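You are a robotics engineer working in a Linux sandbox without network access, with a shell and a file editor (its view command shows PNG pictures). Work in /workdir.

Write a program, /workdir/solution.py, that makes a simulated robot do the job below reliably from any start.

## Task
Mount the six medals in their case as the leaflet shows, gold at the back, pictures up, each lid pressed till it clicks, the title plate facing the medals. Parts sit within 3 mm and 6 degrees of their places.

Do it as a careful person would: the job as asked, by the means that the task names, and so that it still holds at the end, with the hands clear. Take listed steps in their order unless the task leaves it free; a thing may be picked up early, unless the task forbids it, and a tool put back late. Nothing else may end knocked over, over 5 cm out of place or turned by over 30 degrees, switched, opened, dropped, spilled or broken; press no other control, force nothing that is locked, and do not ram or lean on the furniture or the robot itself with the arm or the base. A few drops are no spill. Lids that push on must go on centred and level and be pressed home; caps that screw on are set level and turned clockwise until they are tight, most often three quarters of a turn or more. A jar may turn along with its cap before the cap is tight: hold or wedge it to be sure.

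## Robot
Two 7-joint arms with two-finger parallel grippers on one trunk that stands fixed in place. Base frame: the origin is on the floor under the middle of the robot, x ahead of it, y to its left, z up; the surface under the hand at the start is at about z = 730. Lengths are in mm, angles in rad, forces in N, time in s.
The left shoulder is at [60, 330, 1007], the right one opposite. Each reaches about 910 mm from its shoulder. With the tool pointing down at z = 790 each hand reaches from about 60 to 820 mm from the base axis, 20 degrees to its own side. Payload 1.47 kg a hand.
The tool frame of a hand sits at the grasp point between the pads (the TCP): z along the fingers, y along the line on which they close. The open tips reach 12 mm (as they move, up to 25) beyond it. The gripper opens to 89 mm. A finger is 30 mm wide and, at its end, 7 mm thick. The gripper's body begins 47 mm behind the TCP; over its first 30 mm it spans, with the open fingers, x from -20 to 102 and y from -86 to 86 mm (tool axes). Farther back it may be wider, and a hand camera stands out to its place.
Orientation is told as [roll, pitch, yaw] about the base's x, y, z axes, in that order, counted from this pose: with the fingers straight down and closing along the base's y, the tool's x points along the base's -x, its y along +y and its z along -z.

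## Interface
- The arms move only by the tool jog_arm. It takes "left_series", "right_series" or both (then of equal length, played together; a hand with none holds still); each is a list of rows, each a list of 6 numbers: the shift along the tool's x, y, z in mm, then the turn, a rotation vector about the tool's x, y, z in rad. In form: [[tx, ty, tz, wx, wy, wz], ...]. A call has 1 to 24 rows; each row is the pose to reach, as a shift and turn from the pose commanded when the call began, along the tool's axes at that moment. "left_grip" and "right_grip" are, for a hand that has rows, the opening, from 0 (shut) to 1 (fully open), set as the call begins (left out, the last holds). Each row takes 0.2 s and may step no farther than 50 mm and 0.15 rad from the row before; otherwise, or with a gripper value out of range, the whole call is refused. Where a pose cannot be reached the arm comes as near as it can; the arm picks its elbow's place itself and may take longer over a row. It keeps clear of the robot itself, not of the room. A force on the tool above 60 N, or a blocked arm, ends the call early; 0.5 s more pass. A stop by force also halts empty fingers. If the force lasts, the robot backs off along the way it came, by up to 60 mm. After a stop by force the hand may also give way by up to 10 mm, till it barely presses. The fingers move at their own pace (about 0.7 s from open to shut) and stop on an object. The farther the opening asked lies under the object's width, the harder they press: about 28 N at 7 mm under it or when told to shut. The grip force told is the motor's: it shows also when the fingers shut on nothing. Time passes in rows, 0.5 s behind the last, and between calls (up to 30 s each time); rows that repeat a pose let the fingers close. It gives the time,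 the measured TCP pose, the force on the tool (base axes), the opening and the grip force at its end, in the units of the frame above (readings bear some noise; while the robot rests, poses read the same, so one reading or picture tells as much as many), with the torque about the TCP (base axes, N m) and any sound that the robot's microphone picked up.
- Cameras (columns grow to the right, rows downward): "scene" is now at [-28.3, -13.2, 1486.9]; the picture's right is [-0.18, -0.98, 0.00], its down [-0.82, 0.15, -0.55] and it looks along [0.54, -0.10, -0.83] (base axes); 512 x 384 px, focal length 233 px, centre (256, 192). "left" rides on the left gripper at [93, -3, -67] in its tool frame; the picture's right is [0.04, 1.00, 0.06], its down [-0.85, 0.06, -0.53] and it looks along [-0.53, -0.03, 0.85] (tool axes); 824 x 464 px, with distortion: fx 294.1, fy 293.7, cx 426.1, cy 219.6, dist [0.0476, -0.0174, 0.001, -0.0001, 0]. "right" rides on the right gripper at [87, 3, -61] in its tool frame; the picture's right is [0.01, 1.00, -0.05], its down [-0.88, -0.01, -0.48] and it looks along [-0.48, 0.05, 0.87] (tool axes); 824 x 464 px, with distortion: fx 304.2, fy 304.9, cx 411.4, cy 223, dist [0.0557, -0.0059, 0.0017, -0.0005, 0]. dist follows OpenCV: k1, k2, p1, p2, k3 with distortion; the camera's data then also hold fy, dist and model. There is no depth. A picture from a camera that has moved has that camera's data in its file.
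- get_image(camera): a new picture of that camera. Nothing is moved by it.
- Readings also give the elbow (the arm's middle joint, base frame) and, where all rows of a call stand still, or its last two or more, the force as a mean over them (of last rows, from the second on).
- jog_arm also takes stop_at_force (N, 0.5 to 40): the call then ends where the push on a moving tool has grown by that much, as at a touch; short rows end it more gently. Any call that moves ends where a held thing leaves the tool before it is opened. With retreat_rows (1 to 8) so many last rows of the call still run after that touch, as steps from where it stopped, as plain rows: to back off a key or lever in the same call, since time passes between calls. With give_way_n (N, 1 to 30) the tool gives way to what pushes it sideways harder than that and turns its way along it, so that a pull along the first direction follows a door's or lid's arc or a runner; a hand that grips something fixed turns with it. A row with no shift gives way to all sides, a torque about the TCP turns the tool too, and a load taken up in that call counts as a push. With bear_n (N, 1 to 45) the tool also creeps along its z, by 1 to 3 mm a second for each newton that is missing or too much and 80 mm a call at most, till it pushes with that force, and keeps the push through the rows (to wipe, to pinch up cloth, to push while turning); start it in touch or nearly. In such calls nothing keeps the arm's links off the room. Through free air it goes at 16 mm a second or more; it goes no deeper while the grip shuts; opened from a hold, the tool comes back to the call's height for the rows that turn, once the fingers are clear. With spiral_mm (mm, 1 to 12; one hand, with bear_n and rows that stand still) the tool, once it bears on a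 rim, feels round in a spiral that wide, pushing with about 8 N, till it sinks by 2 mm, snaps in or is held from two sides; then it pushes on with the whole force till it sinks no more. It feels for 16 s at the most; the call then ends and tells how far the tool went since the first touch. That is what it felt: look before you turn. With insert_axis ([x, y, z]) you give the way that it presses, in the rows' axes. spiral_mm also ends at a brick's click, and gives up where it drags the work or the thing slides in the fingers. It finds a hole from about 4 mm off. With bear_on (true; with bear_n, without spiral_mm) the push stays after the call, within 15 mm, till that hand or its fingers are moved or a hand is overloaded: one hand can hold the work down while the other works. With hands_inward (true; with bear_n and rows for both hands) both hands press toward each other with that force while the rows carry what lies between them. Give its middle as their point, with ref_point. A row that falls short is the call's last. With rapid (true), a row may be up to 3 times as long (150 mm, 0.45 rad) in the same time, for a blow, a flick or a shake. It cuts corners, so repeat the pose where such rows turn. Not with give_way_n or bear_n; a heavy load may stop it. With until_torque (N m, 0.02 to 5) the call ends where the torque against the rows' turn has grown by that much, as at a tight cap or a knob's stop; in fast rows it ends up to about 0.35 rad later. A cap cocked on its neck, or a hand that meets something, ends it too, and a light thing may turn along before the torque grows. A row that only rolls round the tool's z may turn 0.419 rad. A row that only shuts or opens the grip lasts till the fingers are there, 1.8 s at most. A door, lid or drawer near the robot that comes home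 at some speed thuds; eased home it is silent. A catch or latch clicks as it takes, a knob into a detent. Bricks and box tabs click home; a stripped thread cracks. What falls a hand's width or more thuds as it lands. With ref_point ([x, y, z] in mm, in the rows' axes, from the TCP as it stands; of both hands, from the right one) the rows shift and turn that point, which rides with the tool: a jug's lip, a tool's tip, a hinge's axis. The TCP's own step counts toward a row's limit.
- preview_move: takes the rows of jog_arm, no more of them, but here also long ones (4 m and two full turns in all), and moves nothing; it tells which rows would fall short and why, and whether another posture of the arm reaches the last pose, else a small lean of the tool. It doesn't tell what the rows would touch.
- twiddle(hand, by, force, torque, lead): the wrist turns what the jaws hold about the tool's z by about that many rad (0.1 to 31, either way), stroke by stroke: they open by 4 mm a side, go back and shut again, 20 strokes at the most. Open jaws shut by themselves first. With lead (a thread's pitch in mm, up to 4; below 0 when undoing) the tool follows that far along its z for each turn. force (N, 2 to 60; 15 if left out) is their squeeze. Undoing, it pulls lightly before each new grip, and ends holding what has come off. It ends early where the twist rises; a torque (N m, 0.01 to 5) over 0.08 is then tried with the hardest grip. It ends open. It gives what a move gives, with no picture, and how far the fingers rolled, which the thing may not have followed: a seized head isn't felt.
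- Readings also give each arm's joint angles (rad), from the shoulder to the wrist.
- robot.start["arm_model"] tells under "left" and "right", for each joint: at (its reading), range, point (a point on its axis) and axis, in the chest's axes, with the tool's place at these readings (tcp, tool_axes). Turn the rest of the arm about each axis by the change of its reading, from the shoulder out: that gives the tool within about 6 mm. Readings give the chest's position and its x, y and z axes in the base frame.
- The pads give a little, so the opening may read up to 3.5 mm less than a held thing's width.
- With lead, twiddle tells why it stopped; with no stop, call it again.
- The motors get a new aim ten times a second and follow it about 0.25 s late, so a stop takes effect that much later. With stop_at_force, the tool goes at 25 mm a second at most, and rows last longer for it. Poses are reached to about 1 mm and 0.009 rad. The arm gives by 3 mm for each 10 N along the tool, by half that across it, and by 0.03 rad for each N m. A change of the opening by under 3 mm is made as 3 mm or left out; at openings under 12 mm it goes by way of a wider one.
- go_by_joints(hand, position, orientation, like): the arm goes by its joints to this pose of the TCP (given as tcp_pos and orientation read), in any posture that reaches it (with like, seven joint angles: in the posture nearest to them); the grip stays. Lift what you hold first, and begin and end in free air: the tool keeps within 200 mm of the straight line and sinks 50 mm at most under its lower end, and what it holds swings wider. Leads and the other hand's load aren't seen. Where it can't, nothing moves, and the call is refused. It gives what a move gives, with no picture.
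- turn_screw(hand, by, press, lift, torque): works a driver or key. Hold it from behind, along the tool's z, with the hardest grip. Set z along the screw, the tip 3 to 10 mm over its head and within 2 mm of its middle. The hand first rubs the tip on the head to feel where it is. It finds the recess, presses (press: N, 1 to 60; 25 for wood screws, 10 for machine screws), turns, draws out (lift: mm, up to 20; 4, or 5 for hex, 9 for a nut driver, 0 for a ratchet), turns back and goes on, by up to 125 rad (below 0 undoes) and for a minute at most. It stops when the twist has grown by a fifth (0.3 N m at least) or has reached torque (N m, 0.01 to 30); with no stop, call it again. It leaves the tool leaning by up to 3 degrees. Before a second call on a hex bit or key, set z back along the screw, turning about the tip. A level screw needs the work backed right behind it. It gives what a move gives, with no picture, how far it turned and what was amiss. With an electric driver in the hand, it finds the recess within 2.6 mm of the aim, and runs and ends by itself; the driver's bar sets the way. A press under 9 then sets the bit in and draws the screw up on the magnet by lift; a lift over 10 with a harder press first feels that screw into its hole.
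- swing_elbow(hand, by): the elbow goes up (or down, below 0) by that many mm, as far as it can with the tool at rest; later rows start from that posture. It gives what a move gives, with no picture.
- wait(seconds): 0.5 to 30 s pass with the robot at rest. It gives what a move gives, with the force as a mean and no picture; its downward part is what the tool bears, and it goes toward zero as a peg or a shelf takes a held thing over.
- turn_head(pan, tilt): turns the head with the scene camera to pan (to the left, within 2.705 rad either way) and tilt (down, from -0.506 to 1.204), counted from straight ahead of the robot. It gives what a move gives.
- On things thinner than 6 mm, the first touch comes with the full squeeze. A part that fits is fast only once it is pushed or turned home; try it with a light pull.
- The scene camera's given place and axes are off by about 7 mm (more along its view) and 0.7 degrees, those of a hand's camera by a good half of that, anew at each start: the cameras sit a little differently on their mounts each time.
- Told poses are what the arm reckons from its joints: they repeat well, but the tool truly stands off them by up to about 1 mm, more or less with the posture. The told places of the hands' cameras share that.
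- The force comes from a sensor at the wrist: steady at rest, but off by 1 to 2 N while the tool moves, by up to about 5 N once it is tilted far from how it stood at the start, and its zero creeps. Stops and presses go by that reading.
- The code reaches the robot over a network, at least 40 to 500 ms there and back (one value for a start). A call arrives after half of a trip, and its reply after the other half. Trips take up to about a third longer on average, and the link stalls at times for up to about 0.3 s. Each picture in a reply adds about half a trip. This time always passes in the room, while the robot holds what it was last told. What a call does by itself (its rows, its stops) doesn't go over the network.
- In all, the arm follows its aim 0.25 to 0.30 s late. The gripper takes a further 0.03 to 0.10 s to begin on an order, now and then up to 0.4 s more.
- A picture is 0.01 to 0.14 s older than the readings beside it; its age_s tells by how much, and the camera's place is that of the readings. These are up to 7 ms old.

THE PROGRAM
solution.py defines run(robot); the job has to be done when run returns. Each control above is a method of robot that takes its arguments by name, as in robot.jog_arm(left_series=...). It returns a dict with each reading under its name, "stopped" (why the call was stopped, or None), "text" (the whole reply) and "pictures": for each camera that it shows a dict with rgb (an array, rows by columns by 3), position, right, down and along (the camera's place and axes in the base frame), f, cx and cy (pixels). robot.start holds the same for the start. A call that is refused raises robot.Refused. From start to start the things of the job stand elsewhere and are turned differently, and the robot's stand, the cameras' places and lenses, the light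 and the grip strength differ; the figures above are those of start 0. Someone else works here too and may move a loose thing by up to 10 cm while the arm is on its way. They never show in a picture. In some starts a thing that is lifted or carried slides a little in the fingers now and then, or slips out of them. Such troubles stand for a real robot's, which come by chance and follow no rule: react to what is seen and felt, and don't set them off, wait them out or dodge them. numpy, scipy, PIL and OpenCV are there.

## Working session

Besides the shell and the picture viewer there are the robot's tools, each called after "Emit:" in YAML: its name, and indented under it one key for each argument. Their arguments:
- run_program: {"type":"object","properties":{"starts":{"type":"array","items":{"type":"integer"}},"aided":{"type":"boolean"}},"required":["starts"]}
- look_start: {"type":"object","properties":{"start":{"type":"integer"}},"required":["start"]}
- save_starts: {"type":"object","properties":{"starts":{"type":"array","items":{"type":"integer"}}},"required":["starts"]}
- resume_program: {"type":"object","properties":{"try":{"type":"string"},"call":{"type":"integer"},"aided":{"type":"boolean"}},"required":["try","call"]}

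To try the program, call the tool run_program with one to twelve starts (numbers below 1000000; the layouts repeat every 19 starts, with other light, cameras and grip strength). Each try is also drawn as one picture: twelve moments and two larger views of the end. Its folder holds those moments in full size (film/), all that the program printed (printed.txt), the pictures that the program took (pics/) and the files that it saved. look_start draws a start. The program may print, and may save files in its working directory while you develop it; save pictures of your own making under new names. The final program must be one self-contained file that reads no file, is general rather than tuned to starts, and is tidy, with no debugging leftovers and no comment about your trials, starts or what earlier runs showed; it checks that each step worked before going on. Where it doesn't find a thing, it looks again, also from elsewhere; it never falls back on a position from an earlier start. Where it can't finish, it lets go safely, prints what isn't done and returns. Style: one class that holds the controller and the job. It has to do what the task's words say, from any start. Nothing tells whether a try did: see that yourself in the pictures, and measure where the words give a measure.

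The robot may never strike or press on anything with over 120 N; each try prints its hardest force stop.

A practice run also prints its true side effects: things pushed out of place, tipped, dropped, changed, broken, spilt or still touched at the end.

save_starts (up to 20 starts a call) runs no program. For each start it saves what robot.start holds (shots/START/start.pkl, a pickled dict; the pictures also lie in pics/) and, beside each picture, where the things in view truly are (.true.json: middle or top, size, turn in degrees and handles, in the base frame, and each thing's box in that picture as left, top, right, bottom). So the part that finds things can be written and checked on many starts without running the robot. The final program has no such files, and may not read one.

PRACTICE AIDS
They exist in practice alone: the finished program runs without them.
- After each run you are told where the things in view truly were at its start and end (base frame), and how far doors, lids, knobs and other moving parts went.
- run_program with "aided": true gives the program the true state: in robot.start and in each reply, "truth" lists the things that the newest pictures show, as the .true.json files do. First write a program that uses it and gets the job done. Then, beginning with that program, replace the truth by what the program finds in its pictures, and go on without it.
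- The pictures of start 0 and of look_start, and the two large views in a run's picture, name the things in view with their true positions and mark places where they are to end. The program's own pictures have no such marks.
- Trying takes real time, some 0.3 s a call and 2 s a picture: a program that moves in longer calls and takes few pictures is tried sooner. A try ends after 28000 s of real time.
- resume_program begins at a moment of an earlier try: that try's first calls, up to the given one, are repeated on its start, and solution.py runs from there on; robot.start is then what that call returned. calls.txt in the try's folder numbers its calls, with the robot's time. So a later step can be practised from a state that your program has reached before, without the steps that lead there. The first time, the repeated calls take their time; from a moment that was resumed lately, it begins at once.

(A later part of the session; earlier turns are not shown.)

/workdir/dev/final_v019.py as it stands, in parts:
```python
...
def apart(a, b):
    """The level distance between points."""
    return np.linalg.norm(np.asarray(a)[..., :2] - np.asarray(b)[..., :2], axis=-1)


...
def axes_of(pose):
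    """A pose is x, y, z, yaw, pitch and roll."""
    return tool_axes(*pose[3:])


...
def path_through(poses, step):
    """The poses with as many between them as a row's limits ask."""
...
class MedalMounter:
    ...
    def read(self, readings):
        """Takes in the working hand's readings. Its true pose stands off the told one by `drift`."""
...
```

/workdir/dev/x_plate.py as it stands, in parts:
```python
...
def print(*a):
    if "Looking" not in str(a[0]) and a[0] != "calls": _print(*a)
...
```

View /workdir/dev/m.png

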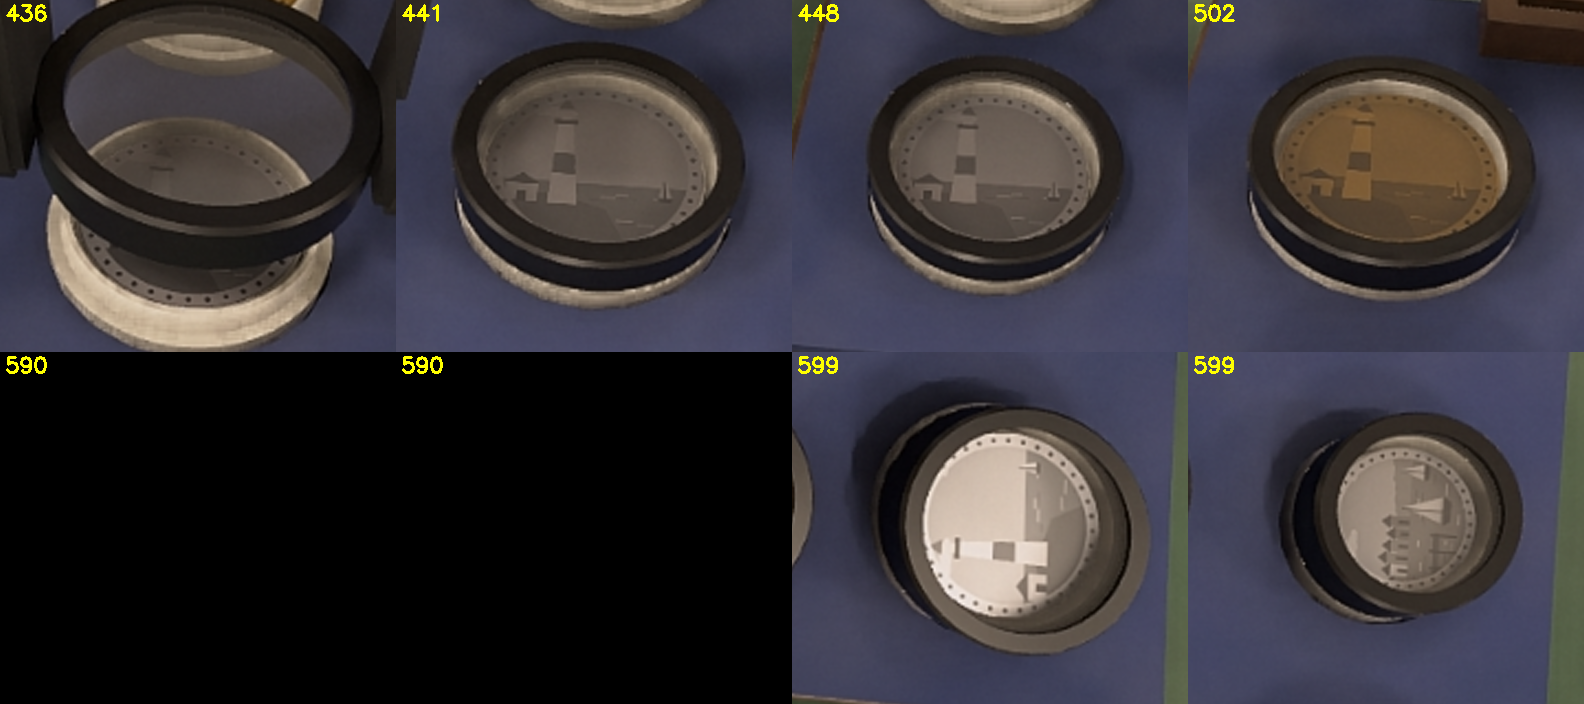

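```bash
cd /workdir/dev; cat > ../solution.py <<'E'
def run(robot):
    r = robot.start
    print([l[:200] for l in r["text"].split("\n") if not l.startswith(("left", "truth", "chest", "head"))])
E
grep -h "heard" ../runs/01[6-9]*/log.txt ../runs/020*/log.txt | grep -o "heard: [a-z, ]*" | sort | uniq -c; grep "lid top.*True" ../runs/0[012]*/log.txt | head -20
```

```text
      1 heard: pop
    258 heard: snap
../runs/011_start40/log.txt: 346   lid top -0.65 0.00 True
```

Emit:
resume_program:
  try: "021_start391"
  call: 393

```text
start 391: the program ran to its end; ended at 748 s after 0 calls; force stops 0; side effects: medal lid large1 is still touched; picture: runs/023_start391/film.png
truly, at the start (base frame, mm): large capsule middle [653.0, 321.0, 743.0], turned 107.0 degrees; large gold medal middle [536.0, -289.0, 747.0], turned 102.0 degrees; large capsule middle [450.0, 162.0, 740.0], turned 12.0 degrees; large silver medal middle [528.0, 280.0, 747.0], turned -113.0 degrees; medium capsule middle [713.0, 357.0, 743.0], turned -41.0 degrees; medium gold medal middle [530.0, 200.0, 747.0], turned -70.0 degrees; medium capsule middle [490.0, 328.0, 743.0], turned -117.0 degrees; medium silver medal middle [537.0, -203.0, 747.0], turned -112.0 degrees; small capsule middle [684.0, 161.0, 743.0], turned -52.0 degrees; small gold medal middle [532.0, -370.0, 747.0], turned 80.0 degrees; small capsule middle [477.0, 234.0, 743.0], turned 61.0 degrees; small silver medal middle [530.0, 364.0, 747.0], turned 87.0 degrees; title plate middle [485.0, -18.0, 754.0], turned 91.0 degrees; large capsule lid middle [790.0, -261.0, 741.0], turned 90.0 degrees; large capsule lid middle [632.0, -182.0, 741.0], turned 44.0 degrees; medium capsule lid middle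 [716.0, -375.0, 741.0], turned -86.0 degrees
truly, at the end (base frame, mm): large capsule middle [603.0, 75.0, 756.0], turned 89.0 degrees; large gold medal middle [679.0, 75.0, 758.0], turned -89.0 degrees; large capsule middle [678.0, 75.0, 756.0], turned 16.0 degrees; large silver medal middle [602.0, 75.0, 758.0], turned -88.0 degrees; medium capsule middle [602.0, -7.0, 756.0], turned -57.0 degrees; medium gold medal middle [678.0, -7.0, 758.0], turned -91.0 degrees; medium capsule middle [678.0, -7.0, 756.0], turned 161.0 degrees; medium silver medal middle [602.0, -7.0, 758.0], turned -89.0 degrees; small capsule middle [603.0, -83.0, 756.0], turned 147.0 degrees; small gold medal middle [677.0, -82.0, 758.0], turned -91.0 degrees; small capsule middle [678.0, -82.0, 756.0], turned 62.0 degrees; small silver medal middle [603.0, -83.0, 758.0], turned -89.0 degrees; title plate middle [485.0, -18.0, 754.0], turned 91.0 degrees; large capsule lid middle [790.0, -261.0, 741.0], turned 90.0 degrees; large capsule lid middle [603.0, 75.0, 763.0], turned 72.0 degrees; medium capsule lid middle [642.0, -335.0, 741.0], turned 87.0 degrees
['time: 748.2', 'right_tcp_pos: [602.9, 74.7, 780.8]', 'right_orientation: [-0.002, 0.0, -0.002]', 'right_force: [-0.1, 0.8, 0.7]', 'right_torque: [-0.11, -0.01, 0.01]', 'right_grip_width: 55.3', 'right_gripper_force: 25.7', 'right_joint angles: [0.183, 1.129, 0.841, 1.126, -0.808, 1.203, -2.152]', 'right_elbow: [328.1, -240.8, 1100.9]', "right joints allow a turn about the tool's z of: [5.76, -0.873]", "stopped in row 12 (right hand): the force on the tool changed by as much as was asked; the commanded pose now lies on the row's line, as far along as the tool got"]
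```

```bash
cd /workdir/dev && cp final_v019.py ../solution.py
```

```text
(no output)
```

```bash
cd /workdir/dev && cat > x_probe.py <<'E'

def run(robot):
    r = robot.start
    def show(t):
        T = r.get("truth") or []
        T = [(x["name"][6:], x.get("centre"), x["tilt"]) for x in T if x["name"].startswith("large caps") and apart(x.get("centre") or x.get("top"), [603, 75]) < 20] if isinstance(T, list) else ""
        print(t, r["right_tcp_pos"], r["right_force"], r["right_grip_width"], r.get("heard"), (r["stopped"] or "")[:80], T)
    def go(p, step=40.0, **k):
        nonlocal r
        now = np.r_[r["right_tcp_pos"], r["right_orientation"][::-1]]
        path = path_through([now, np.array(p, float)], step)[1:]
        path = (path + path[-1:] * 4)[:24]
        A = axes_of(now)
        r = robot.jog_arm(right_series=[np.r_[(q - now)[:3] @ A, Rotation.from_matrix(A.T @ axes_of(q)).as_rotvec()].tolist() for q in path], **k)
    show("start")
    for f in (12, 20):
        r = robot.jog_arm(right_series=[[0] * 6] * 8, bear_n=f, give_way_n=2.0); show(f)
    go([603, 75, 810, 0, 0, 0]); show("up")
    go([603, 75, 811, 0, 0, 0], right_grip=0.8)
    go([603, 75, 781.5, 0, 0, 0], step=4.0)
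    go([603, 75, 781.4, 0, 0, 0], right_grip=0.52); show("grip")
    go([603, 75, 785, 0, 0, 0], step=1.0); show("lift")
    go([603, 75, 795, 0, 0, 0], step=2.0); show("lift")
E
cat final_v019.py x_probe.py > ../solution.py
```

```text
(no output)
```

Emit:
resume_program:
  try: "021_start391"
  call: 399
  aided: true

```text
start 391: the program ran to its end; ended at 778 s after 8 calls; force stops 0; side effects: medal lid large1 is still touched; picture: runs/024_start391/film.png
truly, at the start (base frame, mm): large capsule middle [653.0, 321.0, 743.0], turned 107.0 degrees; large gold medal middle [536.0, -289.0, 747.0], turned 102.0 degrees; large capsule middle [450.0, 162.0, 740.0], turned 12.0 degrees; large silver medal middle [528.0, 280.0, 747.0], turned -113.0 degrees; medium capsule middle [713.0, 357.0, 743.0], turned -41.0 degrees; medium gold medal middle [530.0, 200.0, 747.0], turned -70.0 degrees; medium capsule middle [490.0, 328.0, 743.0], turned -117.0 degrees; medium silver medal middle [537.0, -203.0, 747.0], turned -112.0 degrees; small capsule middle [684.0, 161.0, 743.0], turned -52.0 degrees; small gold medal middle [532.0, -370.0, 747.0], turned 80.0 degrees; small capsule middle [477.0, 234.0, 743.0], turned 61.0 degrees; small silver medal middle [530.0, 364.0, 747.0], turned 87.0 degrees; title plate middle [485.0, -18.0, 754.0], turned 91.0 degrees; large capsule lid middle [790.0, -261.0, 741.0], turned 90.0 degrees; large capsule lid middle [632.0, -182.0, 741.0], turned 44.0 degrees; medium capsule lid middle [716.0, -375.0, 741.0], turned -86.0 degrees
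truly, at the end (base frame, mm): large capsule middle [602.0, 75.0, 770.0], turned 90.0 degrees; large gold medal middle [679.0, 75.0, 758.0], turned -89.0 degrees; large capsule middle [679.0, 75.0, 756.0], turned 16.0 degrees; large silver medal middle [602.0, 75.0, 773.0], turned -87.0 degrees; medium capsule middle [603.0, -7.0, 756.0], turned -57.0 degrees; medium gold medal middle [678.0, -7.0, 758.0], turned -91.0 degrees; medium capsule middle [678.0, -7.0, 756.0], turned 161.0 degrees; medium silver medal middle [602.0, -7.0, 758.0], turned -89.0 degrees; small capsule middle [603.0, -83.0, 756.0], turned 147.0 degrees; small gold medal middle [677.0, -82.0, 758.0], turned -91.0 degrees; small capsule middle [678.0, -82.0, 756.0], turned 62.0 degrees; small silver medal middle [603.0, -83.0, 758.0], turned -89.0 degrees; title plate middle [485.0, -18.0, 754.0], turned 91.0 degrees; large capsule lid middle [790.0, -261.0, 741.0], turned 90.0 degrees; large capsule lid middle [603.0, 75.0, 777.0], turned 73.0 degrees; medium capsule lid middle [716.0, -375.0, 741.0], turned -86.0 degrees
start [602.7, 75.0, 791.5] [0.2, 0.7, 0.4] 0.0 None stopped in row 11 (right hand): the force on the tool changed by as much as was  [('capsule', [603.0, 74.0, 756.0], 0), ('capsule lid', [603.0, 74.0, 763.0], 0)]
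12 [602.7, 75.4, 791.0] [-0.9, 0.2, 12.1] 0.0 None  [('capsule', [603.0, 75.0, 756.0], 0), ('capsule lid', [603.0, 75.0, 763.0], 0)]
20 [602.7, 75.4, 790.6] [-1.3, 0.8, 19.2] 0.0 None  [('capsule', [603.0, 75.0, 756.0], 0), ('capsule lid', [603.0, 75.0, 763.0], 0)]
up [599.7, 72.0, 794.1] [0.0, 0.8, -0.5] 0.0 None  [('capsule', [602.0, 74.0, 756.0], 0), ('capsule lid', [602.0, 74.0, 763.0], 0)]
grip [603.1, 75.4, 781.5] [-0.6, 0.9, 0.0] 55.3 None  [('capsule', [602.0, 75.0, 756.0], 0), ('capsule lid', [603.0, 75.0, 763.0], 0)]
lift [603.7, 74.6, 784.3] [0.1, 0.7, -1.3] 55.3 None  [('capsule', [603.0, 75.0, 759.0], 0), ('capsule lid', [603.0, 75.0, 766.0], 0)]
lift [603.2, 75.0, 795.7] [-0.1, 0.8, -1.4] 55.3 None  [('capsule', [602.0, 75.0, 770.0], 0), ('capsule lid', [603.0, 75.0, 777.0], 0)]
```

```bash
cd /workdir/dev && cp final_v019.py ../solution.py
```

```text
(no output)
```

```bash
cd /workdir/dev; python3 - <<'E'
s=open('x_probe.py').read()
s=s[:s.index('    for f in (12, 20)')]+'''    r = robot.jog_arm(right_series=[[0] * 6] * 4); show("rest")
    r = robot.jog_arm(right_series=[[0] * 6] * 4, right_grip=62.3 / 88.8); show("open")
    go([603, 75, 806, 0, 0, 0], step=8.0); show("up")
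    go([603, 75, 813, 0, 0, 0], right_grip=0.0); show("shut")
    go([603, 75, 797, 0, 0, 0], step=4.0, stop_at_force=5.0); show("near")
    go([603, 75, 787, 0, 0, 0], step=1.0, stop_at_force=3.0); show("touch")
    for f in (5, 7, 9, 12, 20):
        r = robot.jog_arm(right_series=[[0] * 6] * 8, bear_n=f, give_way_n=2.0); show(f)
'''
open('x_probe2.py','w').write(s)
E
cat final_v019.py x_probe2.py > ../solution.py
```

```text
(no output)
```

Emit:
resume_program:
  try: "021_start391"
  call: 393
  aided: true

```text
start 391: the program ran to its end; ended at 773 s after 11 calls; force stops 0; side effects: medal lid large1 is still touched; picture: runs/025_start391/film.png
truly, at the start (base frame, mm): large capsule middle [653.0, 321.0, 743.0], turned 107.0 degrees; large gold medal middle [536.0, -289.0, 747.0], turned 102.0 degrees; large capsule middle [450.0, 162.0, 740.0], turned 12.0 degrees; large silver medal middle [528.0, 280.0, 747.0], turned -113.0 degrees; medium capsule middle [713.0, 357.0, 743.0], turned -41.0 degrees; medium gold medal middle [530.0, 200.0, 747.0], turned -70.0 degrees; medium capsule middle [490.0, 328.0, 743.0], turned -117.0 degrees; medium silver medal middle [537.0, -203.0, 747.0], turned -112.0 degrees; small capsule middle [684.0, 161.0, 743.0], turned -52.0 degrees; small gold medal middle [532.0, -370.0, 747.0], turned 80.0 degrees; small capsule middle [477.0, 234.0, 743.0], turned 61.0 degrees; small silver medal middle [530.0, 364.0, 747.0], turned 87.0 degrees; title plate middle [485.0, -18.0, 754.0], turned 91.0 degrees; large capsule lid middle [790.0, -261.0, 741.0], turned 90.0 degrees; large capsule lid middle [632.0, -182.0, 741.0], turned 44.0 degrees; medium capsule lid middle [716.0, -375.0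, 741.0], turned -86.0 degrees
truly, at the end (base frame, mm): large capsule middle [603.0, 75.0, 756.0], turned 89.0 degrees; large gold medal middle [679.0, 75.0, 758.0], turned -89.0 degrees; large capsule middle [679.0, 75.0, 756.0], turned 16.0 degrees; large silver medal middle [602.0, 75.0, 758.0], turned -88.0 degrees; medium capsule middle [603.0, -7.0, 756.0], turned -57.0 degrees; medium gold medal middle [678.0, -7.0, 758.0], turned -91.0 degrees; medium capsule middle [678.0, -7.0, 756.0], turned 161.0 degrees; medium silver medal middle [603.0, -7.0, 758.0], turned -89.0 degrees; small capsule middle [603.0, -83.0, 756.0], turned 147.0 degrees; small gold medal middle [677.0, -82.0, 758.0], turned -91.0 degrees; small capsule middle [678.0, -82.0, 756.0], turned 62.0 degrees; small silver medal middle [603.0, -83.0, 758.0], turned -89.0 degrees; title plate middle [485.0, -18.0, 754.0], turned 91.0 degrees; large capsule lid middle [790.0, -261.0, 741.0], turned 90.0 degrees; large capsule lid middle [603.0, 75.0, 763.0], turned 72.0 degrees; medium capsule lid middle [716.0, -375.0, 741.0], turned -86.0 degrees
start [602.9, 74.7, 780.8] [-0.1, 0.8, 0.7] 55.3 None stopped in row 12 (right hand): the force on the tool changed by as much as was  [('capsule', [603.0, 75.0, 756.0], 0), ('capsule lid', [603.0, 75.0, 763.0], 0)]
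rest [603.0, 74.6, 780.9] [-0.2, 0.9, 0.3] 55.3 None  [('capsule', [603.0, 75.0, 756.0], 0), ('capsule lid', [603.0, 75.0, 763.0], 0)]
open [603.0, 74.6, 780.9] [-0.1, 0.8, -0.2] 61.9 snap  [('capsule', [603.0, 75.0, 756.0], 0), ('capsule lid', [603.0, 75.0, 763.0], 0)]
up [602.8, 75.2, 806.0] [0.2, 0.9, -0.2] 61.9 None  [('capsule', [603.0, 75.0, 756.0], 0), ('capsule lid', [603.0, 75.0, 763.0], 0)]
shut [603.4, 75.0, 813.0] [0.2, 0.6, -0.6] 0.0 None  [('capsule', [603.0, 75.0, 756.0], 0), ('capsule lid', [603.0, 75.0, 763.0], 0)]
near [602.2, 74.8, 796.7] [0.0, 0.9, -0.5] 0.0 None  [('capsule', [603.0, 75.0, 756.0], 0), ('capsule lid', [603.0, 75.0, 763.0], 0)]
touch [603.3, 75.2, 791.4] [0.5, 1.0, -0.1] 0.0 None stopped in row 9 (right hand): the force on the tool changed by as much as was a [('capsule', [603.0, 75.0, 756.0], 0), ('capsule lid', [603.0, 75.0, 763.0], 0)]
5 [603.3, 75.4, 791.2] [0.0, 0.1, 4.6] 0.0 None  [('capsule', [603.0, 75.0, 756.0], 0), ('capsule lid', [603.0, 75.0, 763.0], 0)]
7 [603.3, 75.3, 791.1] [-0.7, 0.4, 7.1] 0.0 None  [('capsule', [603.0, 75.0, 756.0], 0), ('capsule lid', [603.0, 75.0, 763.0], 0)]
9 [603.3, 75.4, 791.0] [-1.4, -0.2, 8.8] 0.0 None  [('capsule', [603.0, 75.0, 756.0], 0), ('capsule lid', [603.0, 75.0, 763.0], 0)]
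12 [603.3, 75.4, 790.9] [-1.3, -0.8, 12.3] 0.0 None  [('capsule', [603.0, 75.0, 756.0], 0), ('capsule lid', [603.0, 75.0, 763.0], 0)]
20 [603.3, 75.1, 790.6] [-0.5, -0.1, 19.3] 0.0 None  [('capsule', [603.0, 75.0, 756.0], 0), ('capsule lid', [603.0, 75.0, 763.0], 0)]
```

```bash
cd /workdir/dev && cp final_v019.py ../solution.py
```

```text
(no output)
```

```bash
cd /workdir && cmp dev/final_v019.py solution.py && echo SAME && wc solution.py && python -c "import ast;ast.parse(open('solution.py').read())" && grep -n "open(\|truth\|^class \|^def run\|^import\|^from" solution.py | head -40
```

```text
SAME
 1690  9717 83424 solution.py
6:from contextlib import suppress
7:from itertools import product
8:from types import SimpleNamespace
10:import cv2
11:import numpy as np
12:from scipy.ndimage import gaussian_filter1d, maximum_filter
13:from scipy.optimize import least_squares
14:from scipy.spatial.transform import Rotation
783:class MedalMounter:
1689:def run(robot):
```

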